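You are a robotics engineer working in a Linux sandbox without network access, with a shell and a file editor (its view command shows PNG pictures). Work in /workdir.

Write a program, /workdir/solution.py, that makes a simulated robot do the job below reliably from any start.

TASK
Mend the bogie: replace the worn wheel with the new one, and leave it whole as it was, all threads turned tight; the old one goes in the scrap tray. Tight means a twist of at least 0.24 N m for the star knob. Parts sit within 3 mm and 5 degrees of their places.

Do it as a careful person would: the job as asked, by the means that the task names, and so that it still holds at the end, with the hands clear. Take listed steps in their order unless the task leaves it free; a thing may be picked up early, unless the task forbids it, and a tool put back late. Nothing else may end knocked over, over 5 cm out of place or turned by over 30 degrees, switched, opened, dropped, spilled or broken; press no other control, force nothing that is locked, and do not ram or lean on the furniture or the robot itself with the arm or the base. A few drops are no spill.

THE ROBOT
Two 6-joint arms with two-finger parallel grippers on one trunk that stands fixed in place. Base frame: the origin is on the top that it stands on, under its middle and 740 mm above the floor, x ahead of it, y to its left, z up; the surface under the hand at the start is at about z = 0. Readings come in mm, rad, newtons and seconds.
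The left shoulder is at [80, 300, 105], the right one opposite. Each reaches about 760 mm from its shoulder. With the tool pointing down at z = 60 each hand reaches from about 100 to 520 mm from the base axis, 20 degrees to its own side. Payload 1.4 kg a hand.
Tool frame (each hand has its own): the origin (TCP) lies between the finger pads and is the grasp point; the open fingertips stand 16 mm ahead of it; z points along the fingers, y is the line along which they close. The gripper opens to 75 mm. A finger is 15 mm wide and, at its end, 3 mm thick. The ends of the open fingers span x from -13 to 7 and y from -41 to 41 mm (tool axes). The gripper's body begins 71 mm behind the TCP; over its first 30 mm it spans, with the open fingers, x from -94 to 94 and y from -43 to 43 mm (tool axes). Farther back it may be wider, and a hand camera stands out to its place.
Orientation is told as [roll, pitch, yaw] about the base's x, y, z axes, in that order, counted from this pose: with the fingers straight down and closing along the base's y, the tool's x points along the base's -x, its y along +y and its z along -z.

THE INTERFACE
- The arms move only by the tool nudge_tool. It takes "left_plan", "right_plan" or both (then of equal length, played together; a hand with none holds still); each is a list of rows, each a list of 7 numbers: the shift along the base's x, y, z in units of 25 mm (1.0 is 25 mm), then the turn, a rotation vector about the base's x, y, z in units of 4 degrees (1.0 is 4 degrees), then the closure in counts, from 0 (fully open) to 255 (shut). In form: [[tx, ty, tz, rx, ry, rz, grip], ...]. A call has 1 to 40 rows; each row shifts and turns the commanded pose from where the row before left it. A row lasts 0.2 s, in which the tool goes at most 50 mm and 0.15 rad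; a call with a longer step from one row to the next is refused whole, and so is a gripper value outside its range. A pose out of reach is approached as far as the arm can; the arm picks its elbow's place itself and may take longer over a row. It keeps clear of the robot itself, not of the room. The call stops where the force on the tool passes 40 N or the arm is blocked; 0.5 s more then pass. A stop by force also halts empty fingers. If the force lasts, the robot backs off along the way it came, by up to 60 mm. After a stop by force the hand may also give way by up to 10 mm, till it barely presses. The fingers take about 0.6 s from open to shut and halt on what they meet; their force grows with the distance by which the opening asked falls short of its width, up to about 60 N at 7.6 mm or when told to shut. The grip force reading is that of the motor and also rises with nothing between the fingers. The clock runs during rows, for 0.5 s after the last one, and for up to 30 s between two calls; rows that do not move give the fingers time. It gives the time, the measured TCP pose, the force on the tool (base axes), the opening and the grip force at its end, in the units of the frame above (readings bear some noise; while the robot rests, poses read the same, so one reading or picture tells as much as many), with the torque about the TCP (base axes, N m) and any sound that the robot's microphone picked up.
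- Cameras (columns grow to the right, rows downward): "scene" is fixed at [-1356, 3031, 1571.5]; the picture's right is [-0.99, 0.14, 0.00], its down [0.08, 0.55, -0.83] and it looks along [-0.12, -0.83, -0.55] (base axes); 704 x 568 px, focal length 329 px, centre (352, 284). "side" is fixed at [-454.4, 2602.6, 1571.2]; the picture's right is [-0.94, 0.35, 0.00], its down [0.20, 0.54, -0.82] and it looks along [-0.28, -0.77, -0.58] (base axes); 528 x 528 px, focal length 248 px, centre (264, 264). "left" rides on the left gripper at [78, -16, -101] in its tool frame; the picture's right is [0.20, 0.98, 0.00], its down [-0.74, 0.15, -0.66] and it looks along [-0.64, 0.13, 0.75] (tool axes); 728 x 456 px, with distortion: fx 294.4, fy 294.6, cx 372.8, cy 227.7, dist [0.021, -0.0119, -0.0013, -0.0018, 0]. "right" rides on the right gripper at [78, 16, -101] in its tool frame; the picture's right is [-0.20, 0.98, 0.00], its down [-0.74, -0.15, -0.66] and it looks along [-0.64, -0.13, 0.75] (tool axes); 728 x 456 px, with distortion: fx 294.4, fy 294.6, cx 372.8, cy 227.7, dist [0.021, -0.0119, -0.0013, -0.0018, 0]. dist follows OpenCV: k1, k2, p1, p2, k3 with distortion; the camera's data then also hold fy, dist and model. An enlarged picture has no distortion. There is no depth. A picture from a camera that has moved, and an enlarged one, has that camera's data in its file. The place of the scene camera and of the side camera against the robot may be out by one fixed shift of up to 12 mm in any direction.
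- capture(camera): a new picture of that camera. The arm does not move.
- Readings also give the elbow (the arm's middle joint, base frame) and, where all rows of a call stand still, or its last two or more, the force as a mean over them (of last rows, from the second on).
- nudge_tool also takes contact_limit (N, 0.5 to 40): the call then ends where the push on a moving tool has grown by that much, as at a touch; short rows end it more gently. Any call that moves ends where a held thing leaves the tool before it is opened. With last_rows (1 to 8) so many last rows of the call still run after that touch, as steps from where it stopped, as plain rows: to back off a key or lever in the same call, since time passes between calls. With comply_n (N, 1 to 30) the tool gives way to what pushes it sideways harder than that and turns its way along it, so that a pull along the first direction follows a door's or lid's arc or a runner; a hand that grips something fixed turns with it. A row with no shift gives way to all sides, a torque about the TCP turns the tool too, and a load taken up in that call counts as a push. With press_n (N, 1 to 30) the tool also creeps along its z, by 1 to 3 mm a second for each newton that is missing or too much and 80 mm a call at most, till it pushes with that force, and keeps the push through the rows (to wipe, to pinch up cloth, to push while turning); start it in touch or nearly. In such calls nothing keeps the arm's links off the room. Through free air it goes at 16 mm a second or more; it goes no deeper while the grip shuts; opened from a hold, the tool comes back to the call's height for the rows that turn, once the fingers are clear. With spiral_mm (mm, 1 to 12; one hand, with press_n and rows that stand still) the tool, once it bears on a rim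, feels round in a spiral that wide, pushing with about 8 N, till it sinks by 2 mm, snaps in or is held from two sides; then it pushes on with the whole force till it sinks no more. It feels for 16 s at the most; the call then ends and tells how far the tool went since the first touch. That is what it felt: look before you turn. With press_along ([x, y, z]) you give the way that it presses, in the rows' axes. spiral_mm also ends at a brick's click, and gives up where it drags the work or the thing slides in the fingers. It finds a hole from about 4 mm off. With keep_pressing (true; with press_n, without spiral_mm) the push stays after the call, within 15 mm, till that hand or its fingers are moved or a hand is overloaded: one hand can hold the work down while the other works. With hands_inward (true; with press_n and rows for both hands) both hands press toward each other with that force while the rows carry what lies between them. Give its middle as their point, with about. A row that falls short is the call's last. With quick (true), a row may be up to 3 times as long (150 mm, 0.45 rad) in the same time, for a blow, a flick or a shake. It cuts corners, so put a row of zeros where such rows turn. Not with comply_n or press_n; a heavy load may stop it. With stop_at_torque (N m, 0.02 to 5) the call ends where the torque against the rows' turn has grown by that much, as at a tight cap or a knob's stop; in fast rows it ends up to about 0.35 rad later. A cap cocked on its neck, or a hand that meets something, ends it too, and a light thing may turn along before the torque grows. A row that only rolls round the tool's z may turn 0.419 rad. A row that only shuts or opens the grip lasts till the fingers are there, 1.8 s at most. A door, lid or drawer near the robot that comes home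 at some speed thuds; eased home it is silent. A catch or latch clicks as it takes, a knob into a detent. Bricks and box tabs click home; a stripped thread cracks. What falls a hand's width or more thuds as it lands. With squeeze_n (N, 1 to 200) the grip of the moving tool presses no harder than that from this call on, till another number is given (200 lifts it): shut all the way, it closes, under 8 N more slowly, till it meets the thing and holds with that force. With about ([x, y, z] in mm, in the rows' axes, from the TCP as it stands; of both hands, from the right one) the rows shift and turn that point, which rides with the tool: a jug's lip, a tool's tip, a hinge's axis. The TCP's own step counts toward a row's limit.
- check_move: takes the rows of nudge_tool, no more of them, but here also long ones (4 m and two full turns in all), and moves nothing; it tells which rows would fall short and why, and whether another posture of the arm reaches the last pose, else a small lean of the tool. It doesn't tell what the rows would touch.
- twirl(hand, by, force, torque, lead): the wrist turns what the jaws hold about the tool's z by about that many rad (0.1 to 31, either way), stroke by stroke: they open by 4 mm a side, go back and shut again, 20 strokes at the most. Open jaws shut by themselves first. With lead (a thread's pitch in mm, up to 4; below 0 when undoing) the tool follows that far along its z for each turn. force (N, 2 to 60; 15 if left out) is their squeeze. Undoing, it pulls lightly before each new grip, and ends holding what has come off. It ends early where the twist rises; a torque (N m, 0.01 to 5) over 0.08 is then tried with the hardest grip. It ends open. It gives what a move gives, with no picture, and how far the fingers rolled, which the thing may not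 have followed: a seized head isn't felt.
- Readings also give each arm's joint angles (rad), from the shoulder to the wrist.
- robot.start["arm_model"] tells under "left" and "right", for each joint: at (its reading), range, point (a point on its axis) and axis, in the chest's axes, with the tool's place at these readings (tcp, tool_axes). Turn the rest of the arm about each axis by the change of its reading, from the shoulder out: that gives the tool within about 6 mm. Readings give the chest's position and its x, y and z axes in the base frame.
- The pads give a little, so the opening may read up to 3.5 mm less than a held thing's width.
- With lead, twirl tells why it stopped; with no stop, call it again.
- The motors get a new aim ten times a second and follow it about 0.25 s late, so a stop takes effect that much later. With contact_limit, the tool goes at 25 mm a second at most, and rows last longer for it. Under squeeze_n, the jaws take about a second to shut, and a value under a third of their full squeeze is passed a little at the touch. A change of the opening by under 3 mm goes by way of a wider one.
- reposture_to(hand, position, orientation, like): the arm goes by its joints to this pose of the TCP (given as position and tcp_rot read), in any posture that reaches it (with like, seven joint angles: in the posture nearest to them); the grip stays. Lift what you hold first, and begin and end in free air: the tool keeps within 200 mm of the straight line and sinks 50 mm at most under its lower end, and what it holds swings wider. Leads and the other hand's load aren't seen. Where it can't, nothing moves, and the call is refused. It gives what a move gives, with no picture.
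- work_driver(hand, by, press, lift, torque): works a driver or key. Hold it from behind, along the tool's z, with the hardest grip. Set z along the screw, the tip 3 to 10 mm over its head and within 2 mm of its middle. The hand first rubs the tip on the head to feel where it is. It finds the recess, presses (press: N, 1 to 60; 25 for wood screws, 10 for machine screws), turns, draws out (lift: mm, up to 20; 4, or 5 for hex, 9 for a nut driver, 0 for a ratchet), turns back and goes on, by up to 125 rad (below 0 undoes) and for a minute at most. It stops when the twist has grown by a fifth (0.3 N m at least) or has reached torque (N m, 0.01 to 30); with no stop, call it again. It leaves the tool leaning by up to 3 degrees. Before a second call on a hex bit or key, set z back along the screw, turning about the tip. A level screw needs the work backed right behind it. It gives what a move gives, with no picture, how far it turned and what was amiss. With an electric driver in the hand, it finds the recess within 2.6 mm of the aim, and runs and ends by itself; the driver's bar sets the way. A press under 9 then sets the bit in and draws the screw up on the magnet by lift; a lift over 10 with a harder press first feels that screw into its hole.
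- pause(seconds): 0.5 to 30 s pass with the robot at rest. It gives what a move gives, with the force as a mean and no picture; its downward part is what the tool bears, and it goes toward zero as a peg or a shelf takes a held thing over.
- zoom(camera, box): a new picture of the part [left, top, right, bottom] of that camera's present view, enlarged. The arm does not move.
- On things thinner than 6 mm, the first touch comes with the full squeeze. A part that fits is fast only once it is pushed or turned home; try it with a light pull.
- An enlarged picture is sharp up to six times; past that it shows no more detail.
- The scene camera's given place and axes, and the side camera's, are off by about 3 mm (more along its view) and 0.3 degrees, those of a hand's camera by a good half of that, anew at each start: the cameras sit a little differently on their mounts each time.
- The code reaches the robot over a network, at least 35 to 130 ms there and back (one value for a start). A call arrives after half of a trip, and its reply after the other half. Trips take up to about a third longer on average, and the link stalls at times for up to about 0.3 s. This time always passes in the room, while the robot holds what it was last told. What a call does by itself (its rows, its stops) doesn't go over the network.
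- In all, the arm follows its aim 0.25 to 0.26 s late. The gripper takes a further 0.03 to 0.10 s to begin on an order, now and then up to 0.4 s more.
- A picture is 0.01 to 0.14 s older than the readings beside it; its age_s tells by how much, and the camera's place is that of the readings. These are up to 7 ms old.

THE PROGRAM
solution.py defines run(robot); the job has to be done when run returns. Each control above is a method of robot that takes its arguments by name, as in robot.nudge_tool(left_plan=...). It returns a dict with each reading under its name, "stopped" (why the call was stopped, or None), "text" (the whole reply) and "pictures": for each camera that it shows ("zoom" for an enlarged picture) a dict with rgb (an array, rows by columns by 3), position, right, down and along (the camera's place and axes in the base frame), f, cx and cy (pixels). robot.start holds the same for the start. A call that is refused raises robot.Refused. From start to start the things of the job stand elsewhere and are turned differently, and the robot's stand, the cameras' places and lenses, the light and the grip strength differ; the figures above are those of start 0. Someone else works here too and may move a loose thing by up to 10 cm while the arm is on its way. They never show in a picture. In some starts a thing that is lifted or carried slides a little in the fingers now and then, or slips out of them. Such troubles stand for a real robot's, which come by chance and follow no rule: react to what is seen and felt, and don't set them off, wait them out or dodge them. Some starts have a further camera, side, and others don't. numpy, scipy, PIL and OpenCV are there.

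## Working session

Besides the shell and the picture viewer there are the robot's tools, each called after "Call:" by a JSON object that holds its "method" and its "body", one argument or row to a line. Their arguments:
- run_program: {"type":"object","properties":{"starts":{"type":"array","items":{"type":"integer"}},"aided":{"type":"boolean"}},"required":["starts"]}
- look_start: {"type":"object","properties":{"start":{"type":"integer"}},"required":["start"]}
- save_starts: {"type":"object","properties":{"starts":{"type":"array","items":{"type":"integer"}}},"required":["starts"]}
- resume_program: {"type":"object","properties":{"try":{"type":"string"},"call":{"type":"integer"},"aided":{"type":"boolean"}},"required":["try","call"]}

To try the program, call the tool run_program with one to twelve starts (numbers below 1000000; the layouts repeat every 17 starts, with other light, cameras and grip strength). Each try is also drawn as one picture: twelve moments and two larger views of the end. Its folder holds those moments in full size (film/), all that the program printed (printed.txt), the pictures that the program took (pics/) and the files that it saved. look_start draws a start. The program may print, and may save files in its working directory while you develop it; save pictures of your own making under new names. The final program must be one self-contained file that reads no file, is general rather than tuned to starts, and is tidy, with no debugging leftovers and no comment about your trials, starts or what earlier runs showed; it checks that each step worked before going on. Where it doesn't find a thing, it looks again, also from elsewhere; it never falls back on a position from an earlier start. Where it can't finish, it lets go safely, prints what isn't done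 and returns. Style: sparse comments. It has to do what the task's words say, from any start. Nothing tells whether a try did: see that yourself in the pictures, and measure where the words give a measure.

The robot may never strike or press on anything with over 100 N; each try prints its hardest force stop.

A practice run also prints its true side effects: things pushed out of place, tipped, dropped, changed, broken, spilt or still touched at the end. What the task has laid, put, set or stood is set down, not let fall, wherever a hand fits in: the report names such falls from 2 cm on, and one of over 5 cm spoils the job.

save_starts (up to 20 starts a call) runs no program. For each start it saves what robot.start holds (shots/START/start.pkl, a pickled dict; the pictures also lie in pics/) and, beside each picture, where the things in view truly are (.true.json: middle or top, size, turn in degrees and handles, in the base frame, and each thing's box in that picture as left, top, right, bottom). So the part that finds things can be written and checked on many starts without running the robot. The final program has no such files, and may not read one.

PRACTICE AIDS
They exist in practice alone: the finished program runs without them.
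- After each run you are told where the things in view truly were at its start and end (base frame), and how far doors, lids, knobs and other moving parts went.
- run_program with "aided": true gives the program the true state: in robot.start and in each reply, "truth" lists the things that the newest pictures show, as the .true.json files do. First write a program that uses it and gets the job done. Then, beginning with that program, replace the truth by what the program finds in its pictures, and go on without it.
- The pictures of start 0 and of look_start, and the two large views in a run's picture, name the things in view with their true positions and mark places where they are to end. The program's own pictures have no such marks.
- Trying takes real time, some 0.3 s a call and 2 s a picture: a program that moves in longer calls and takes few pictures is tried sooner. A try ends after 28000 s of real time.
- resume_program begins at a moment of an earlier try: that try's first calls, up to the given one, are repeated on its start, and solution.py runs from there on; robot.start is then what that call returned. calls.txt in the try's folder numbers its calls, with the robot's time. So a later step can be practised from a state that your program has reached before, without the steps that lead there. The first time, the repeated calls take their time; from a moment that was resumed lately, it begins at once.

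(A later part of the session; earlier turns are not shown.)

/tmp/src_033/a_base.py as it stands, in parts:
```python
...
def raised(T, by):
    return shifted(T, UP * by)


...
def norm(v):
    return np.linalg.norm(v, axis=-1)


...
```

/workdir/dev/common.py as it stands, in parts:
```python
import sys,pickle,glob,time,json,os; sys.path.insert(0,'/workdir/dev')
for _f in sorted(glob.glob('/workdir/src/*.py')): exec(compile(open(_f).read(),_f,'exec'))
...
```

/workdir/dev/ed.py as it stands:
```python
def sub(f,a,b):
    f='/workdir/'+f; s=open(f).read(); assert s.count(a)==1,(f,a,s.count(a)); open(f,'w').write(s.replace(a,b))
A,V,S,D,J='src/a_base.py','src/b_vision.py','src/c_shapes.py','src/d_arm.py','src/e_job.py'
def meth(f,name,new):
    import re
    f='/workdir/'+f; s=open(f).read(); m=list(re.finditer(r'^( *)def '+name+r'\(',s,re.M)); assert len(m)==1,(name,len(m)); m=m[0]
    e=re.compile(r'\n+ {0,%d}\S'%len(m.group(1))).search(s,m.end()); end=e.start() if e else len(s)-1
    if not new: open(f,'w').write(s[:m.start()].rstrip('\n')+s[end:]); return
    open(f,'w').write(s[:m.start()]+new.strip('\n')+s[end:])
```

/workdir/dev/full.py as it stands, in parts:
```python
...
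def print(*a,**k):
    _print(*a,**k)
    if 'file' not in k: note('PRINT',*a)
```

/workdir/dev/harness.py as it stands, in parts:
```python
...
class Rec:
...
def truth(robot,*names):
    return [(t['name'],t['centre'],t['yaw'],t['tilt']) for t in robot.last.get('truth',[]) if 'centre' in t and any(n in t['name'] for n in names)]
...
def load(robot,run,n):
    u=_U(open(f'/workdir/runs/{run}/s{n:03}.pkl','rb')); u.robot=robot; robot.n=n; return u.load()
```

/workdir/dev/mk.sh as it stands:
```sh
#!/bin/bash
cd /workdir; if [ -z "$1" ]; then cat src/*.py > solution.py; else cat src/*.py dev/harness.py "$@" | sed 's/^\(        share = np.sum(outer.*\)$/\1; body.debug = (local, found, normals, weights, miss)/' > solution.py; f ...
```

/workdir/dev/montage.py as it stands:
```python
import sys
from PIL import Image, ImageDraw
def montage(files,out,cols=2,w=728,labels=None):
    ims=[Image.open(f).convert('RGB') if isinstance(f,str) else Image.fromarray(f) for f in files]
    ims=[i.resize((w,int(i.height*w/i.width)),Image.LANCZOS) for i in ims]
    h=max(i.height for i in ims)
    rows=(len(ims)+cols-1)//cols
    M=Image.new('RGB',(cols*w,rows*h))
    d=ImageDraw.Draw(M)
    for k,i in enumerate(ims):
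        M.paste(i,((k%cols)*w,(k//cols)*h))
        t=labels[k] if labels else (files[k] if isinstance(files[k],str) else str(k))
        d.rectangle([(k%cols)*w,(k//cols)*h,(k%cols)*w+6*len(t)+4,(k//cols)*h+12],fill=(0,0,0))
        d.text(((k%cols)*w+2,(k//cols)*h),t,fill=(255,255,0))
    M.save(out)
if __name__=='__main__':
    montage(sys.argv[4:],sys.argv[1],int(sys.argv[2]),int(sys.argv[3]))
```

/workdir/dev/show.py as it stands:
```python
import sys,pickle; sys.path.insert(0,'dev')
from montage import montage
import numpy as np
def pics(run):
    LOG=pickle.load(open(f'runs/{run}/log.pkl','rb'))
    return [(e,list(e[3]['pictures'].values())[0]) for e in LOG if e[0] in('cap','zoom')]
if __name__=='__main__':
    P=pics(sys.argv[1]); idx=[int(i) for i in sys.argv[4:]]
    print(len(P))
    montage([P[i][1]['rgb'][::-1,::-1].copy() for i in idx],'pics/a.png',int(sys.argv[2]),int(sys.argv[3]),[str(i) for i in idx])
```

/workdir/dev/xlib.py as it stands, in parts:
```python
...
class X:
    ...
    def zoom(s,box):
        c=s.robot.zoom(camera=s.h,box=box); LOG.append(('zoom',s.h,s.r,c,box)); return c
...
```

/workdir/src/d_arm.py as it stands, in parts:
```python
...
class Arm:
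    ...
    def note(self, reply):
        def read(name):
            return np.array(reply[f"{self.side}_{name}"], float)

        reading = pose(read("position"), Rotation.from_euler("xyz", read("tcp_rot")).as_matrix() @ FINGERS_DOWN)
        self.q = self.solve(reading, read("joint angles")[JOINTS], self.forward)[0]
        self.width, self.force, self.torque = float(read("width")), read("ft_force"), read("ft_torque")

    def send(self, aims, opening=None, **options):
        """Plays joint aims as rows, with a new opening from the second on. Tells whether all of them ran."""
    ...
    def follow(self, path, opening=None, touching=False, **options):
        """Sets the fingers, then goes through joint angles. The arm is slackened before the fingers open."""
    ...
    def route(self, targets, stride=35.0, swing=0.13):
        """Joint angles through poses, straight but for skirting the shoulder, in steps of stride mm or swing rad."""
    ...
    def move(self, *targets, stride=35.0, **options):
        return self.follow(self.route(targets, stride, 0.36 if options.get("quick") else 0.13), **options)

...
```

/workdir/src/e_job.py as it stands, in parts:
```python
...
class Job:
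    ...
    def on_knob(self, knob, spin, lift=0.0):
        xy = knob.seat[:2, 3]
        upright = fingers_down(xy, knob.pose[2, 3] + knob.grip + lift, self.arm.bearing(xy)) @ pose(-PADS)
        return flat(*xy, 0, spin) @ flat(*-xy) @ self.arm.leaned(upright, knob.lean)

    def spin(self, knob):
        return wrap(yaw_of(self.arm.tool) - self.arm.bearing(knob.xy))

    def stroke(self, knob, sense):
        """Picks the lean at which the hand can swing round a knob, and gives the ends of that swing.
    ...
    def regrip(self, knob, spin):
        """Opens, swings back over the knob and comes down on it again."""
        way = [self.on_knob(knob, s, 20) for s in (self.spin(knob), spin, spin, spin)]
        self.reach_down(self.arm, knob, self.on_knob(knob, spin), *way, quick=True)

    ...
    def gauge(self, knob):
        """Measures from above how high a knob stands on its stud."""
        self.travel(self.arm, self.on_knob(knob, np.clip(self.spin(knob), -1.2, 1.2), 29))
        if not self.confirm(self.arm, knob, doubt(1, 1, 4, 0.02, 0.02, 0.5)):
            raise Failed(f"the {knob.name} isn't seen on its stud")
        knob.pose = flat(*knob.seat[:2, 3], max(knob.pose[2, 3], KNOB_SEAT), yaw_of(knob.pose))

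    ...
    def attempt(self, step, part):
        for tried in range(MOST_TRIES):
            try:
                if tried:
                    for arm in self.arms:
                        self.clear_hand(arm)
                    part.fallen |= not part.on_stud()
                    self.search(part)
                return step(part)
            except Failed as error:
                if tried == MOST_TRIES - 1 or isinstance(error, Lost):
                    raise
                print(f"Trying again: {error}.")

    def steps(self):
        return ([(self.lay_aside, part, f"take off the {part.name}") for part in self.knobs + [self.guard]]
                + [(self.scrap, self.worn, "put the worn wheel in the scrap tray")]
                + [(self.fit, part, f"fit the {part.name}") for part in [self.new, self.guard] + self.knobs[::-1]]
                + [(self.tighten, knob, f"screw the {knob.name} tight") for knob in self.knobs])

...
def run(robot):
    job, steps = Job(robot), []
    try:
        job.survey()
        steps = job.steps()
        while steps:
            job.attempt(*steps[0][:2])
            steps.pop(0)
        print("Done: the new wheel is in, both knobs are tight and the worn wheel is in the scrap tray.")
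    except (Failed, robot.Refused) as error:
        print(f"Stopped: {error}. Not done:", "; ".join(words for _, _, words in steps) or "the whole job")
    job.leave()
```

```bash
cd /workdir && cat > /tmp/e2.py <<'EOF'
import sys; sys.path.insert(0,'/workdir/dev')
from ed import *
sub(D,'''self.width, self.force, self.torque = float(read("width")), read("ft_force"), read("ft_torque")''','''self.width, self.torque = float(read("width")), read("ft_torque")''')
sub(J,"    except (Failed, robot.Refused) as error:\n","    except Exception as error:\n")
sub(J,'''                except Failed as error:
                    print(f"While''','''                except Exception as error:
                    print(f"While''')
for f in (A,D):
    s=open('/workdir/'+f).read().rstrip('\n')+'\n\n'; open('/workdir/'+f,'w').write(s)
s=open('/workdir/dev/harness.py').read()
open('/workdir/dev/harness.py','w').write(s+"Arm.force=property(lambda a: np.array(next((r[3][a.side+'_ft_force'] for r in a.robot.log[::-1] if a.side+'_ft_force' in r[3]),[0,0,0])))\n")
EOF
python3 /tmp/e2.py; ls runs/034_start72/s*.pkl; grep STEP runs/034_start72/trace.txt | tail -2; sed -n 1,3p runs/034_start72/calls.txt; tail -3 runs/034_start72/calls.txt
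```

```text
runs/034_start72/s016.pkl
runs/034_start72/s048.pkl
runs/034_start72/s078.pkl
runs/034_start72/s092.pkl
runs/034_start72/s108.pkl
runs/034_start72/s131.pkl
runs/034_start72/s150.pkl
runs/034_start72/s170.pkl
runs/034_start72/s189.pkl
runs/034_start72/s219.pkl
189 STEP screw the right knob tight
219 STEP screw the left knob tight
1 1.8 s nudge_tool
2 3.9 s nudge_tool
3 4.0 s zoom
257 657.4 s nudge_tool
258 657.5 s zoom
259 662.3 s nudge_tool
```

```bash
cd /workdir && cat > dev/breakaway.py <<'EOF'

def run(robot):
    robot=Rec(robot)
    job,first=load(robot,'034_start72',219)
    step,part,words=job.steps()[first]; job.attempt(step,part)
    arm=job.arm
    def yaw(k):
        robot.capture(camera='left')
        return [(t[2]) for t in truth(robot,'knob') if norm(t[1][:2]-k.xy)<30]
    for knob,sense in zip(job.knobs,(1,-1)):
        job.stroke(knob,sense); job.gauge(knob)
        print(knob.name,'undo' if sense>0 else 'tighten on','rest torque',arm.torque[2],'yaw',yaw(knob))
        s0=job.stroke(knob,sense)[0]
        job.regrip(knob,s0); arm.follow([arm.q],opening=0,touching=True)
        for i in range(14):
            here, ahead = (arm.route([job.on_knob(knob, job.spin(knob) + sense*by)])[-1] for by in (0, 0.025 if i<8 else 0.1 if sense>0 else 0.025))
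            arm.send([arm.aim + ahead - here])
            print('  ',i,'torque',arm.torque[2],'hand',round(np.degrees(job.spin(knob)),1),'knob',yaw(knob))
        arm.send([arm.aim]*2,opening=48); arm.move(raised(arm.tool,29))
EOF
dev/mk.sh dev/breakaway.py
```

```text
(no output)
```

Call:
{"method": "resume_program", "body": {
  "try": "034_start72",
  "call": 219,
  "aided": true
}}

```text
start 72: the program ran to its end; ended at 702 s after 102 calls; force stops 0; side effects: none; picture: runs/036_start72/film.png
truly, at the start (base frame, mm): wheel middle [430.0, 199.0, 13.0], turned 34.0 degrees; scrap tray top [309.0, 430.0, 4.0], turned -90.0 degrees; scrap tray middle [309.0, 430.0, 18.0], turned -90.0 degrees; leaflet middle [638.0, 241.0, 133.0], turned -83.0 degrees
truly, at the end (base frame, mm): wheel middle [309.0, 198.0, 38.0], turned -90.0 degrees; wheel middle [309.0, 102.0, 38.0], turned 24.0 degrees; wheel guard middle [308.0, 150.0, 65.0], turned -90.0 degrees; star knob middle [309.0, 198.0, 70.0], turned -137.0 degrees; star knob middle [309.0, 102.0, 71.0], turned 39.0 degrees; worn wheel middle [310.0, 431.0, 17.0], turned -42.0 degrees; scrap tray top [309.0, 430.0, 4.0], turned -90.0 degrees; scrap tray middle [309.0, 430.0, 18.0], turned -90.0 degrees; leaflet middle [638.0, 241.0, 133.0], turned -83.0 degrees
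right knob undo rest torque -0.01 yaw [-3.0]
   0 torque -0.1 hand -102.8 knob [-3.0]
   1 torque -0.28 hand -102.6 knob [-3.0]
   2 torque -0.51 hand -102.2 knob [-3.0]
   3 torque -0.54 hand -101.5 knob [-2.0]
   4 torque -0.52 hand -100.1 knob [-1.0]
   5 torque -0.52 hand -98.4 knob [0.0]
   6 torque -0.48 hand -97.2 knob [1.0]
   7 torque -0.45 hand -95.4 knob [3.0]
   8 torque -0.34 hand -89.1 knob [9.0]
   9 torque -0.26 hand -83.3 knob [15.0]
   10 torque -0.2 hand -77.7 knob [21.0]
   11 torque -0.15 hand -71.4 knob [27.0]
   12 torque -0.13 hand -65.9 knob [33.0]
   13 torque -0.07 hand -60.1 knob [38.0]
left knob tighten on rest torque 0.06 yaw [-124.0]
   0 torque 0.19 hand 117.6 knob [-124.0]
   1 torque 0.38 hand 117.5 knob [-124.0]
   2 torque 0.47 hand 117.3 knob [-124.0]
   3 torque 0.62 hand 116.7 knob [-125.0]
   4 torque 0.7 hand 115.5 knob [-126.0]
   5 torque 0.68 hand 114.1 knob [-128.0]
   6 torque 0.73 hand 112.9 knob [-129.0]
   7 torque 0.77 hand 111.4 knob [-130.0]
   8 torque 0.8 hand 110.0 knob [-131.0]
   9 torque 0.81 hand 109.0 knob [-132.0]
   10 torque 0.88 hand 107.4 knob [-133.0]
   11 torque 0.92 hand 106.3 knob [-135.0]
   12 torque 0.92 hand 105.3 knob [-135.0]
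   13 torque 0.96 hand 103.7 knob [-137.0]
```

```bash
cd /workdir; dev/mk.sh && cp solution.py /tmp/sol_037.py && rm -rf /tmp/src_037 && cp -r src /tmp/src_037 && python3 /tmp/unused.py; grep -n "open(\|pickle\|truth\|debug\|import" solution.py; tail -32 solution.py; md5sum solution.py
```

```text
unused def run
unused arg lookouts self
unused arg unfold self
unused arg lean_for self
unused arg stances self
2:from functools import lru_cache
3:from itertools import product
5:import cv2
6:import numpy as np
7:from scipy.ndimage import gaussian_filter1d, maximum_filter1d
8:from scipy.spatial import ConvexHull
9:from scipy.spatial.transform import Rotation
                + [(self.scrap, self.worn, "put the worn wheel in the scrap tray")]
                + [(self.fit, part, f"fit the {part.name}") for part in [self.new, self.guard] + self.knobs[::-1]]
                + [(self.tighten, knob, f"screw the {knob.name} tight") for knob in self.knobs])

    def leave(self):
        """Ends with both hands empty and away from the work."""
        for arm in self.arms:
            for tries_left in range(2, -1, -1):
                try:
                    if arm.held and not tries_left:
                        drop = arm.held.pose[2, 3] - self.landed(arm.held, arm.held.pose, -UP)[2, 3]
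                        arm.move(raised(arm.tool, -max(drop, 0)), stride=5, touching=True)
                        self.release(arm)
                    self.clear_hand(arm)
                    self.retire(arm)
                    break
                except Exception as error:
                    print(f"While clearing the {arm.side} hand: {error}.")


def run(robot):
    job, steps = Job(robot), []
    try:
        job.survey()
        steps = job.steps()
        while steps:
            job.attempt(*steps[0][:2])
            steps.pop(0)
        print("Done: the new wheel is in, both knobs are tight and the worn wheel is in the scrap tray.")
    except Exception as error:
        print(f"Stopped: {error}. Not done:", "; ".join(words for _, _, words in steps) or "the whole job")
    job.leave()
f094aa57b1348cf7da9fda0ef051b472  solution.py
```

Call:
{"method": "run_program", "body": {
  "starts": [1020,1021,1022,1023,1024,1025,1026,1027,1028,1029,1030,1031]
}}

```text
start 1020: the program ran to its end; ended at 585 s after 221 calls; force stops 0; side effects: shuttle wheel is still touched; picture: runs/037_start1020/film.png
truly, at the start (base frame, mm): leaflet middle [536.0, 202.0, 133.0], turned -93.0 degrees; scrap tray middle [259.0, 480.0, 18.0], turned -90.0 degrees
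truly, at the end (base frame, mm): wheel middle [259.0, 248.0, 38.0], turned -90.0 degrees; wheel middle [206.0, 399.0, 117.0], turned 95.0 degrees; wheel guard middle [223.0, 20.0, 13.0], turned 180.0 degrees; star knob middle [176.0, 128.0, 9.0], turned -152.0 degrees; scrap tray middle [259.0, 480.0, 18.0], turned -90.0 degrees; leaflet middle [536.0, 202.0, 133.0], turned -93.0 degrees
Trying again: the new wheel isn't in the fingers.
Stopped: the new wheel isn't to be found. Not done: fit the new wheel; fit the guard; fit the left knob; fit the right knob; screw the right knob tight; screw the left knob tight

start 1021: the simulator could not run this start; take another

start 1022: the program ran to its end; ended at 746 s after 297 calls; force stops 0; side effects: none; picture: runs/037_start1022/film.png
truly, at the start (base frame, mm): wheel middle [448.0, 91.0, 38.0], turned 180.0 degrees; wheel middle [25.0, 109.0, 13.0], turned -112.0 degrees; wheel guard middle [400.0, 91.0, 65.0], turned -180.0 degrees; star knob middle [448.0, 91.0, 70.0], turned -180.0 degrees; worn wheel middle [352.0, 91.0, 38.0], turned 180.0 degrees; leaflet middle [427.0, -123.0, 133.0], turned -171.0 degrees; scrap tray middle [680.0, 91.0, 18.0], turned -180.0 degrees
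truly, at the end (base frame, mm): wheel middle [448.0, 91.0, 38.0], turned 180.0 degrees; wheel guard middle [400.0, 91.0, 65.0], turned 180.0 degrees; star knob middle [448.0, 91.0, 70.0], turned -94.0 degrees; worn wheel middle [668.0, 92.0, 17.0], turned -158.0 degrees; scrap tray top [680.0, 91.0, 4.0], turned -180.0 degrees; leaflet middle [427.0, -123.0, 133.0], turned -171.0 degrees
Done: the new wheel is in, both knobs are tight and the worn wheel is in the scrap tray.

start 1023: the program ran to its end; ended at 758 s after 327 calls; force stops 0; side effects: none; picture: runs/037_start1023/film.png
truly, at the start (base frame, mm): scrap tray middle [309.0, 430.0, 18.0], turned -90.0 degrees; leaflet middle [579.0, 105.0, 133.0], turned -83.0 degrees
truly, at the end (base frame, mm): wheel middle [309.0, 198.0, 38.0], turned -90.0 degrees; wheel middle [309.0, 102.0, 38.0], turned -100.0 degrees; wheel guard middle [309.0, 150.0, 65.0], turned -90.0 degrees; star knob middle [309.0, 198.0, 70.0], turned -151.0 degrees; star knob middle [309.0, 102.0, 70.0], turned -43.0 degrees; scrap tray middle [309.0, 430.0, 18.0], turned -90.0 degrees
Trying again: the new wheel isn't in the fingers.
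Done: the new wheel is in, both knobs are tight and the worn wheel is in the scrap tray.

start 1024: the program ran to its end; ended at 728 s after 309 calls; force stops 0; side effects: none; picture: runs/037_start1024/film.png
truly, at the start (base frame, mm): wheel middle [309.0, 198.0, 38.0], turned -90.0 degrees; wheel middle [430.0, 199.0, 13.0], turned 34.0 degrees; wheel guard middle [309.0, 150.0, 65.0], turned -90.0 degrees; star knob middle [309.0, 198.0, 70.0], turned -90.0 degrees; star knob middle [309.0, 102.0, 70.0], turned -90.0 degrees; worn wheel middle [309.0, 102.0, 38.0], turned -90.0 degrees; scrap tray top [309.0, 430.0, 4.0], turned -90.0 degrees; scrap tray middle [309.0, 430.0, 18.0], turned -90.0 degrees; leaflet middle [638.0, 241.0, 133.0], turned -83.0 degrees
truly, at the end (base frame, mm): wheel middle [309.0, 198.0, 38.0], turned -90.0 degrees; wheel middle [309.0, 102.0, 38.0], turned 24.0 degrees; wheel guard middle [309.0, 150.0, 65.0], turned -90.0 degrees; star knob middle [309.0, 198.0, 70.0], turned -125.0 degrees; star knob middle [309.0, 102.0, 70.0], turned -7.0 degrees; worn wheel middle [308.0, 431.0, 17.0], turned -143.0 degrees; scrap tray top [309.0, 430.0, 4.0], turned -90.0 degrees; scrap tray middle [309.0, 430.0, 18.0], turned -90.0 degrees
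Trying again: the worn wheel isn't in the fingers.
Done: the new wheel is in, both knobs are tight and the worn wheel is in the scrap tray.

start 1025: the program ran to its end; ended at 733 s after 332 calls; force stops 0; side effects: none; picture: runs/037_start1025/film.png
truly, at the start (base frame, mm): scrap tray middle [259.0, 430.0, 18.0], turned -90.0 degrees; leaflet middle [577.0, 137.0, 133.0], turned -91.0 degrees
truly, at the end (base frame, mm): wheel middle [259.0, 198.0, 38.0], turned -90.0 degrees; wheel middle [259.0, 102.0, 38.0], turned -4.0 degrees; wheel guard middle [259.0, 151.0, 65.0], turned -90.0 degrees; star knob middle [259.0, 198.0, 70.0], turned 164.0 degrees; star knob middle [259.0, 102.0, 70.0], turned -28.0 degrees; worn wheel middle [258.0, 432.0, 17.0], turned -27.0 degrees; scrap tray top [259.0, 430.0, 4.0], turned -90.0 degrees; scrap tray middle [259.0, 430.0, 18.0], turned -90.0 degrees; leaflet middle [577.0, 137.0, 133.0], turned -91.0 degrees
Trying again: the right knob isn't in the fingers.
Done: the new wheel is in, both knobs are tight and the worn wheel is in the scrap tray.

start 1026: the program ran to its end; ended at 847 s after 388 calls; force stops 0; side effects: none; picture: runs/037_start1026/film.png
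truly, at the start (base frame, mm): scrap tray top [309.0, 430.0, 4.0], turned -90.0 degrees; leaflet middle [575.0, 214.0, 133.0], turned -80.0 degrees; scrap tray middle [309.0, 430.0, 18.0], turned -90.0 degrees
truly, at the end (base frame, mm): wheel middle [309.0, 198.0, 38.0], turned -90.0 degrees; wheel middle [309.0, 102.0, 38.0], turned 81.0 degrees; wheel guard middle [309.0, 151.0, 65.0], turned -90.0 degrees; star knob middle [309.0, 198.0, 70.0], turned 107.0 degrees; star knob middle [309.0, 102.0, 70.0], turned 144.0 degrees; worn wheel middle [307.0, 431.0, 17.0], turned -41.0 degrees; scrap tray top [309.0, 430.0, 4.0], turned -90.0 degrees; scrap tray middle [309.0, 430.0, 18.0], turned -90.0 degrees; leaflet middle [575.0, 214.0, 133.0], turned -80.0 degrees
Trying again: the left knob isn't in the fingers.
Done: the new wheel is in, both knobs are tight and the worn wheel is in the scrap tray.

start 1027: the program ran to its end; ended at 728 s after 329 calls; force stops 0; side effects: none; picture: runs/037_start1027/film.png
truly, at the start (base frame, mm): wheel middle [323.0, -197.0, 13.0], turned -62.0 degrees; scrap tray top [309.0, 430.0, 4.0], turned -90.0 degrees; leaflet middle [516.0, 141.0, 133.0], turned -90.0 degrees; scrap tray middle [309.0, 430.0, 18.0], turned -90.0 degrees
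truly, at the end (base frame, mm): wheel middle [309.0, 198.0, 38.0], turned -90.0 degrees; wheel middle [309.0, 102.0, 38.0], turned 49.0 degrees; wheel guard middle [309.0, 150.0, 65.0], turned -91.0 degrees; star knob middle [309.0, 198.0, 70.0], turned -123.0 degrees; star knob middle [309.0, 102.0, 70.0], turned 172.0 degrees; worn wheel middle [311.0, 432.0, 17.0], turned -41.0 degrees; scrap tray top [309.0, 430.0, 4.0], turned -90.0 degrees; scrap tray middle [309.0, 430.0, 18.0], turned -90.0 degrees; leaflet middle [516.0, 141.0, 133.0], turned -90.0 degrees
Done: the new wheel is in, both knobs are tight and the worn wheel is in the scrap tray.

start 1028: the program ran to its end; ended at 719 s after 296 calls; force stops 0; side effects: none; picture: runs/037_start1028/film.png
truly, at the start (base frame, mm): wheel middle [394.0, 169.0, 38.0], turned -135.0 degrees; wheel middle [61.0, -140.0, 13.0], turned -81.0 degrees; wheel guard middle [360.0, 135.0, 65.0], turned -135.0 degrees; star knob middle [394.0, 169.0, 70.0], turned -135.0 degrees; scrap tray top [558.0, 333.0, 4.0], turned -135.0 degrees; scrap tray middle [558.0, 333.0, 18.0], turned -135.0 degrees; leaflet middle [638.0, 0.0, 133.0], turned -147.0 degrees
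truly, at the end (base frame, mm): wheel middle [394.0, 169.0, 38.0], turned -135.0 degrees; wheel middle [326.0, 101.0, 38.0], turned -15.0 degrees; wheel guard middle [360.0, 135.0, 65.0], turned -136.0 degrees; star knob middle [394.0, 169.0, 70.0], turned -147.0 degrees; star knob middle [326.0, 101.0, 70.0], turned -122.0 degrees; worn wheel middle [557.0, 332.0, 17.0], turned 172.0 degrees; scrap tray middle [558.0, 333.0, 18.0], turned -135.0 degrees
Done: the new wheel is in, both knobs are tight and the worn wheel is in the scrap tray.

start 1029: the program ran to its end; ended at 662 s after 290 calls; force stops 0; side effects: none; picture: runs/037_start1029/film.png
truly, at the start (base frame, mm): wheel middle [259.0, 248.0, 38.0], turned -90.0 degrees; wheel guard middle [259.0, 200.0, 65.0], turned -90.0 degrees; star knob middle [259.0, 248.0, 70.0], turned -90.0 degrees; star knob middle [259.0, 152.0, 70.0], turned -90.0 degrees; worn wheel middle [259.0, 152.0, 38.0], turned -90.0 degrees; scrap tray top [259.0, 480.0, 4.0], turned -90.0 degrees; leaflet middle [496.0, 166.0, 133.0], turned -72.0 degrees; scrap tray middle [259.0, 480.0, 18.0], turned -90.0 degrees
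truly, at the end (base frame, mm): wheel middle [259.0, 248.0, 38.0], turned -90.0 degrees; wheel middle [259.0, 152.0, 38.0], turned -77.0 degrees; wheel guard middle [259.0, 200.0, 65.0], turned -90.0 degrees; star knob middle [259.0, 248.0, 70.0], turned -67.0 degrees; star knob middle [259.0, 152.0, 70.0], turned -158.0 degrees; scrap tray middle [259.0, 480.0, 18.0], turned -90.0 degrees; leaflet middle [496.0, 166.0, 133.0], turned -72.0 degrees
Done: the new wheel is in, both knobs are tight and the worn wheel is in the scrap tray.

start 1030: the program ran to its end; ended at 769 s after 340 calls; force stops 0; side effects: none; picture: runs/037_start1030/film.png
truly, at the start (base frame, mm): scrap tray middle [259.0, 430.0, 18.0], turned -90.0 degrees; leaflet middle [519.0, 17.0, 133.0], turned -89.0 degrees
truly, at the end (base frame, mm): wheel middle [259.0, 198.0, 38.0], turned -90.0 degrees; wheel middle [259.0, 102.0, 38.0], turned -44.0 degrees; wheel guard middle [258.0, 150.0, 65.0], turned -90.0 degrees; star knob middle [259.0, 198.0, 70.0], turned 179.0 degrees; star knob middle [259.0, 102.0, 70.0], turned -72.0 degrees; worn wheel middle [257.0, 434.0, 17.0], turned -28.0 degrees; scrap tray top [259.0, 430.0, 4.0], turned -90.0 degrees; scrap tray middle [259.0, 430.0, 18.0], turned -90.0 degrees
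Done: the new wheel is in, both knobs are tight and the worn wheel is in the scrap tray.

start 1031: the program ran to its end; ended at 687 s after 289 calls; force stops 0; side effects: none; picture: runs/037_start1031/film.png
truly, at the start (base frame, mm): wheel middle [309.0, 298.0, 38.0], turned -90.0 degrees; wheel guard middle [309.0, 250.0, 65.0], turned -90.0 degrees; star knob middle [309.0, 298.0, 70.0], turned -90.0 degrees; scrap tray top [309.0, 530.0, 4.0], turned -90.0 degrees; leaflet middle [570.0, 316.0, 133.0], turned -103.0 degrees; scrap tray middle [309.0, 530.0, 18.0], turned -90.0 degrees
truly, at the end (base frame, mm): wheel middle [309.0, 298.0, 38.0], turned -90.0 degrees; wheel guard middle [309.0, 251.0, 65.0], turned -90.0 degrees; star knob middle [309.0, 298.0, 70.0], turned -77.0 degrees; worn wheel middle [310.0, 533.0, 17.0], turned -25.0 degrees; scrap tray top [309.0, 530.0, 4.0], turned -90.0 degrees; scrap tray middle [309.0, 530.0, 18.0], turned -90.0 degrees; leaflet middle [570.0, 316.0, 133.0], turned -103.0 degrees
Trying again: the left knob isn't in the fingers.
Done: the new wheel is in, both knobs are tight and the worn wheel is in the scrap tray.
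```

```bash
cd /workdir; ls runs/037_start1020 runs/037_start1020/pics | head -150 | tr '\n' ' '; sed -n 100,150p runs/037_start1020/calls.txt | tr '\n' ';'; cat dev/sh2.py
```

```text
runs/037_start1020: calls.txt film film.png pics printed.txt solution.py  runs/037_start1020/pics: 000_left.json 000_left.png 000_right.json 000_right.png 000_scene.json 000_scene.png 000_side.json 000_side.png 003_zoom.json 003_zoom.png 006_left.json 006_left.png 008_left.json 008_left.png 011_left.json 011_left.png 013_left.json 013_left.png 016_left.json 016_left.png 018_left.json 018_left.png 021_left.json 021_left.png 023_left.json 023_left.png 026_left.json 026_left.png 027_left.json 027_left.png 030_left.json 030_left.png 032_left.json 032_left.png 035_zoom.json 035_zoom.png 067_zoom.json 067_zoom.png 071_zoom.json 071_zoom.png 074_zoom.json 074_zoom.png 077_zoom.json 077_zoom.png 106_zoom.json 106_zoom.png 109_zoom.json 109_zoom.png 113_zoom.json 113_zoom.png 116_zoom.json 116_zoom.png 122_zoom.json 122_zoom.png 125_zoom.json 125_zoom.png 128_zoom.json 128_zoom.png 132_zoom.json 132_zoom.png 137_zoom.json 137_zoom.png 141_left.json 141_left.png 144_left.json 144_left.png 146_zoom.json 146_zoom.png 149_zoom.json 149_zoom.png 153_zoom.json 153_zoom.png 158_zoom.json 158_zoom.png 161_left.json 161_left.png 165_left.json 165_left.png 168_left.json 168_left.png 171_left.json 171_left.png 173_left.json 173_left.png 176_left.json 176_left.png 178_left.json 178_left.png 180_left.json 180_left.png 182_left.json 182_left.png 185_left.json 185_left.png 187_left.json 187_left.png 189_left.json 189_left.png 191_left.json 191_left.png 194_left.json 194_left.png 196_left.json 196_left.png 200_zoom.json 200_zoom.png 203_zoom.json 203_zoom.png 205_right.json 205_right.png 207_right.json 207_right.png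 209_right.json 209_right.png 210_right.json 210_right.png 212_right.json 212_right.png 215_right.json 215_right.png 217_right.json 217_right.png 219_right.json 219_right.png 221_right.json 221_right.png 223_right.json 223_right.png 225_right.json 225_right.png 228_right.json 228_right.png 230_right.json 230_right.png 232_right.json 232_right.png 234_right.json 234_right.png 236_left.json 236_left.png 239_left.json 100 282.9 s zoom;101 284.1 s check_move;102 287.7 s nudge_tool;103 287.8 s zoom;104 289.3 s check_move;105 291.9 s nudge_tool;106 293.8 s nudge_tool;107 296.2 s nudge_tool;108 296.3 s zoom;109 297.4 s check_move;110 302.7 s nudge_tool;111 302.8 s capture;112 303.8 s check_move;113 305.7 s nudge_tool;114 305.8 s capture;115 308.5 s nudge_tool;116 308.6 s zoom;117 310.4 s nudge_tool;118 312.2 s nudge_tool;119 312.3 s zoom;120 313.6 s check_move;121 320.7 s nudge_tool;122 320.7 s zoom;123 321.9 s check_move;124 324.5 s nudge_tool;125 326.1 s nudge_tool;126 327.3 s nudge_tool;127 327.4 s zoom;128 327.9 s check_move;129 331.5 s nudge_tool;130 331.8 s capture;131 337.3 s check_move;132 340.0 s nudge_tool;133 340.0 s capture;134 341.6 s check_move;135 344.3 s nudge_tool;136 344.3 s capture;137 345.7 s check_move;138 349.2 s nudge_tool;139 349.2 s capture;140 353.1 s nudge_tool;141 353.2 s capture;142 360.3 s nudge_tool;143 360.3 s capture;144 365.5 s nudge_tool;145 365.6 s capture;146 371.4 s nudge_tool;147 371.5 s capture;148 378.5 s nudge_tool;149 378.6 s capture;150 382.4 s nudge_tool;from common import *
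ims=[];names=[]
for a in sys.argv[3:]:
    run,idx=a.split(':'); L={e[0]:e for e in log(run) if e[3]['pictures']}
    for i in idx.split(','): ims.append(pic_of(L[int(i)])['rgb'][::-1,::-1].copy()); names.append(run[-2:]+':'+i)
montage(ims,'pics/a.png',int(sys.argv[1]),int(sys.argv[2]),names)
```

```bash
cd /workdir && cat > dev/sh3.py <<'EOF'
from common import *
import glob
ims=[];names=[]
for a in sys.argv[3:]:
    run,idx=a.split(':')
    for i in idx.split(','):
        f=glob.glob(f'/workdir/runs/{run}/pics/{int(i):03}_*.png')[0]
        ims.append(cv2.imread(f)[::-1,::-1,::-1].copy()); names.append(run[-2:]+':'+i)
montage(ims,'pics/a.png',int(sys.argv[1]),int(sys.argv[2]),names)
EOF
python3 dev/sh3.py 3 600 037_start1020:153,158,161,165,168,171,173,196,239
```

```text
(no output)
```

View /workdir/pics/a.png

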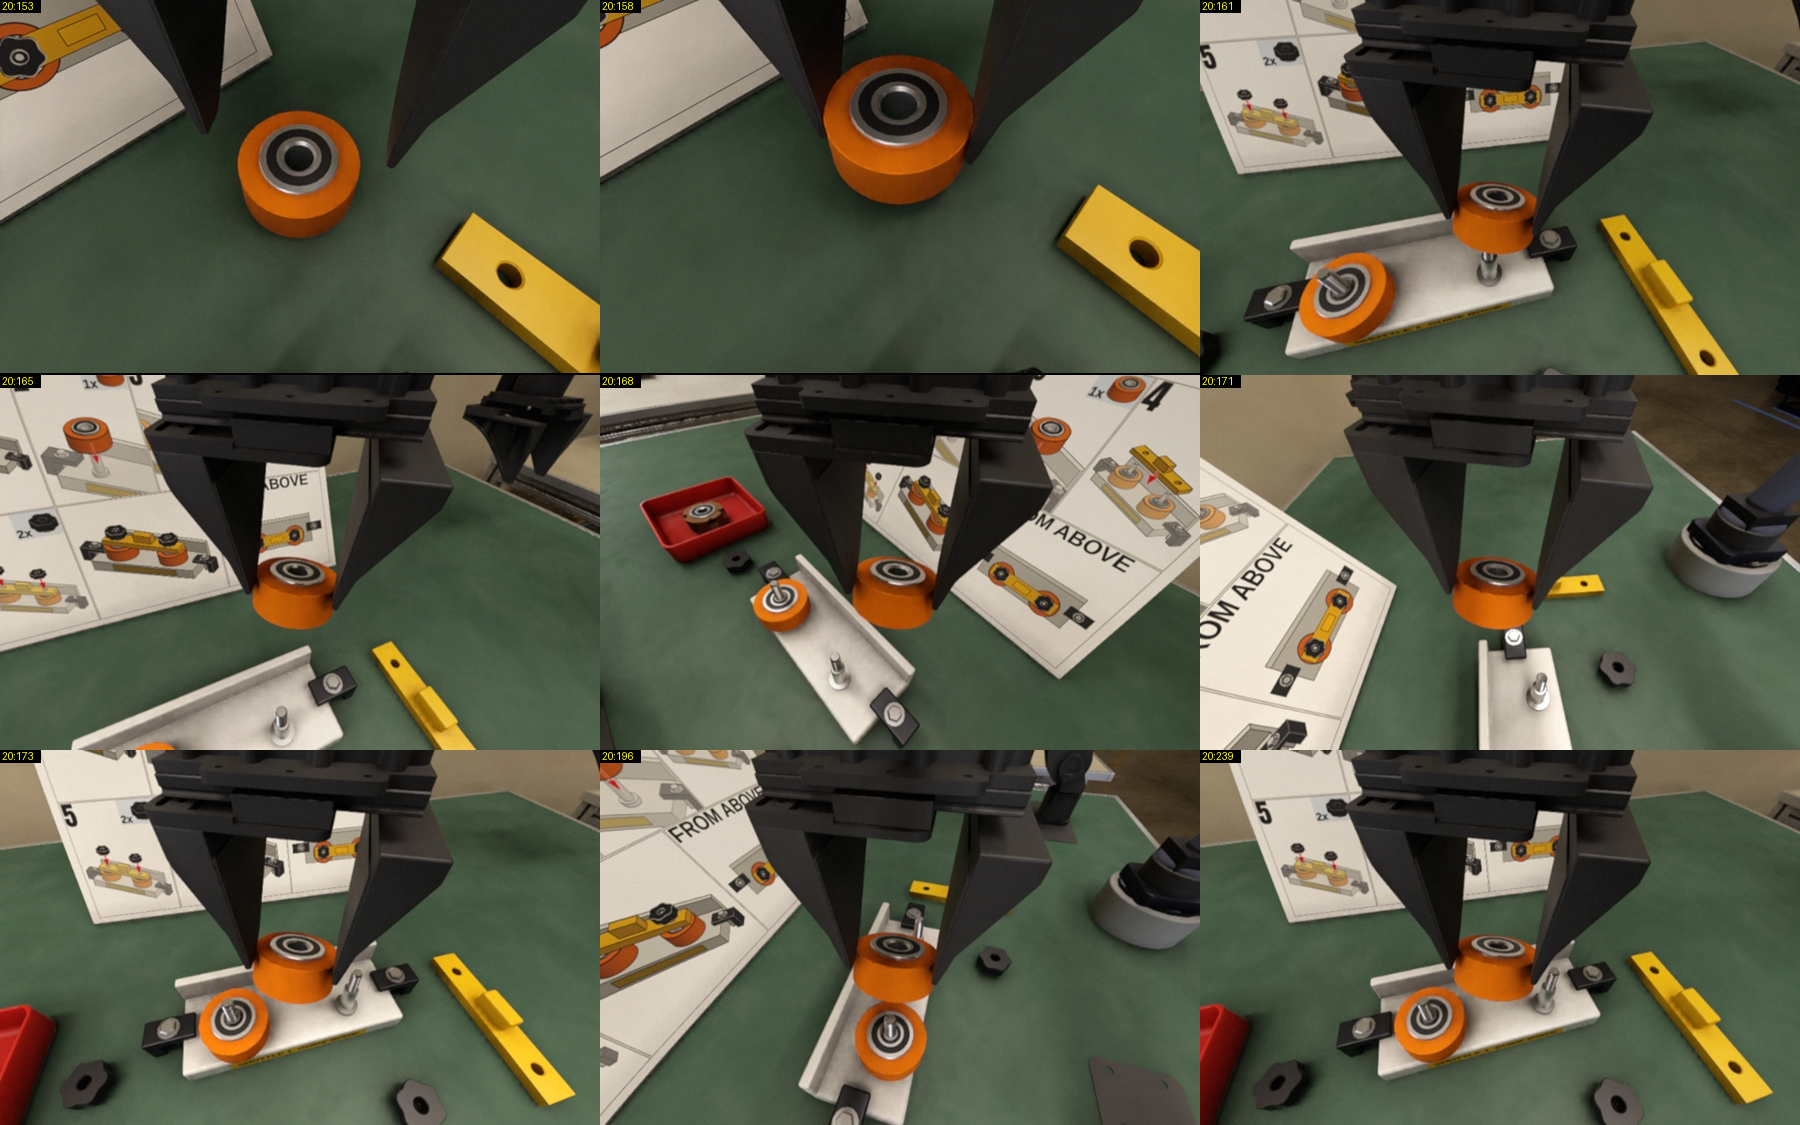

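```bash
cd /workdir && cat > solution.py <<'EOF'
def run(robot):
    print(robot.start["text"])
    r = robot.capture(camera="left")
    print([(t['name'], t.get('centre'), t.get('yaw'), t.get('tilt')) for t in r['truth']])
    robot.zoom(camera="left", box=[130, 0, 610, 300])
EOF
```

```text
(no output)
```

Call:
{"method": "resume_program", "body": {
  "try": "037_start1020",
  "call": 129,
  "aided": true
}}

```text
start 1020: the program ran to its end; ended at 332 s after 2 calls; force stops 0; side effects: shuttle wheel is still touched; picture: runs/038_start1020/film.png
truly, at the start (base frame, mm): leaflet middle [536.0, 202.0, 133.0], turned -93.0 degrees; scrap tray middle [259.0, 480.0, 18.0], turned -90.0 degrees
truly, at the end (base frame, mm): wheel middle [259.0, 248.0, 38.0], turned -90.0 degrees; wheel middle [271.0, 145.0, 85.0], turned 38.0 degrees; wheel guard middle [223.0, 20.0, 13.0], turned 180.0 degrees; star knob middle [252.0, 368.0, 9.0], turned -62.0 degrees; star knob middle [176.0, 128.0, 9.0], turned -152.0 degrees; leaflet middle [536.0, 202.0, 133.0], turned -93.0 degrees; scrap tray middle [259.0, 480.0, 18.0], turned -90.0 degrees
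clock: 331.5
left_position: [263.6, 155.6, 112.9]
left_tcp_rot: [0.0, 0.04, -0.471]
left_ft_force: [2.8, -3.1, 1.0]
left_ft_torque: [0.03, 0.05, -0.06]
left_width: 45.6
left_gripper_force: 58.4
left_joint angles: [0.592, 0.117, 0.0, 1.758, 1.307, 1.566, 0.12]
left_elbow: [102.0, 272.1, 367.0]
right_position: [398.6, -293.5, 121.5]
right_tcp_rot: [0.014, 0.016, -0.005]
right_ft_force: [0.1, -0.5, -0.4]
right_ft_torque: [0.03, -0.01, 0.02]
right_width: 75.0
right_gripper_force: 0.0
right_joint angles: [0.01, 0.45, 0.0, 1.286, 1.421, 1.557, 0.016]
right_elbow: [194.9, -298.8, 343.2]
left joints allow a turn about the tool's z of: [2.269, -1.92]
chest position: [-0.0, -0.2, 105.0]
chest axes: [[1.0, 0.0, 0.0], [0.0, 1.0, 0.0], [0.0, 0.0, 1.0]]
[('wheel', [259.0, 248.0, 38.0], -90.0, 0), ('wheel', [271.0, 145.0, 85.0], 38.0, 25), ('wheel guard', [223.0, 20.0, 13.0], 180.0, 0), ('star knob', [252.0, 368.0, 9.0], -62.0, 0), ('star knob', [176.0, 128.0, 9.0], -152.0, 0), ('leaflet', [536.0, 202.0, 133.0], -93.0, 0), ('scrap tray', [259.0, 480.0, 18.0], -90.0, 0)]
```

```bash
cd /workdir && dev/mk.sh; for s in 1023 1024 1025 1026 1031; do echo $s; ls runs/037_start$s/pics/*.png | xargs -n1 basename | sed 's/.png//; s/_zoom/z/; s/_left/L/; s/_right/R/' | tr '\n' ' '; echo; done
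```

```text
1023
000L 000R 000_scene 000_side 003z 006L 009L 011L 014L 015L 018L 020L 023L 025z 062z 066z 070z 073z 102z 106z 109z 113z 118z 122z 125z 128z 134z 137L 139z 143z 148z 150R 153R 155R 157z 162z 166z 169z 174z 179z 183L 187L 190z 195z 200z 201z 204z 211z 216z 220z 224z 229z 233z 238z 243z 246z 251z 255z 268z 271z 275z 278z 279L 283z 288z 292z 293z 297z 299z 332z 334z 373z 
1024
000L 000R 000_scene 000_side 003z 006L 008L 011L 013L 014L 017L 020L 023z 059z 063z 066z 069z 098z 101z 105z 108z 114z 117z 120z 124z 129z 134L 137L 141z 146z 151z 154z 157L 160z 166z 169L 171z 174z 178z 183z 187z 189z 192z 206z 210z 213z 219z 223z 230z 234z 238z 243z 247z 250z 252z 257z 261z 264z 269z 274z 277z 279z 283z 285z 319z 321z 353z 
1025
000L 000R 000_scene 000_side 003z 006L 008L 011L 013L 014L 017L 020L 022L 025L 028L 031z 066z 071L 075L 078z 106z 111z 114z 117z 123z 126z 129z 133z 138z 142L 144z 147z 150z 156z 160z 163z 166z 170z 176z 180z 183z 188z 193z 201z 205z 210z 215z 222z 224z 228z 231z 236z 241z 247z 257z 262z 265z 270z 274z 278z 284z 287z 296z 300z 304z 306z 338z 340z 376z 
1026
000L 000R 000_scene 000_side 003z 006L 008L 011L 014L 015L 018L 020L 023L 025z 057z 062z 065z 068z 098z 104L 107L 110L 112L 116L 119z 125z 128z 131z 135z 140z 143L 145z 149z 154z 156R 159R 161R 163z 168z 172z 175z 180z 185z 189z 190z 193z 197z 202z 205z 210z 214z 220z 224z 226z 229z 231z 233z 236z 238z 245z 248z 252z 256z 261z 263z 266z 279z 288z 290z 297z 303z 307z 310z 316z 320z 322z 324z 328z 331z 337z 341z 344z 356z 358z 362z 364z 395z 397z 435z 
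1031
000L 000R 000_scene 000_side 003z 006L 008L 011L 013L 014L 017L 020L 022z 054z 058z 062z 064z 098z 103L 107L 110z 116z 119z 122z 126z 131z 134L 137z 140z 143z 149z 153z 156z 159z 164z 168z 171z 176z 181z 186z 190z 193z 199z 203z 207z 211z 215z 220z 224z 227z 240z 244z 246z 296z 299z 332z 
```

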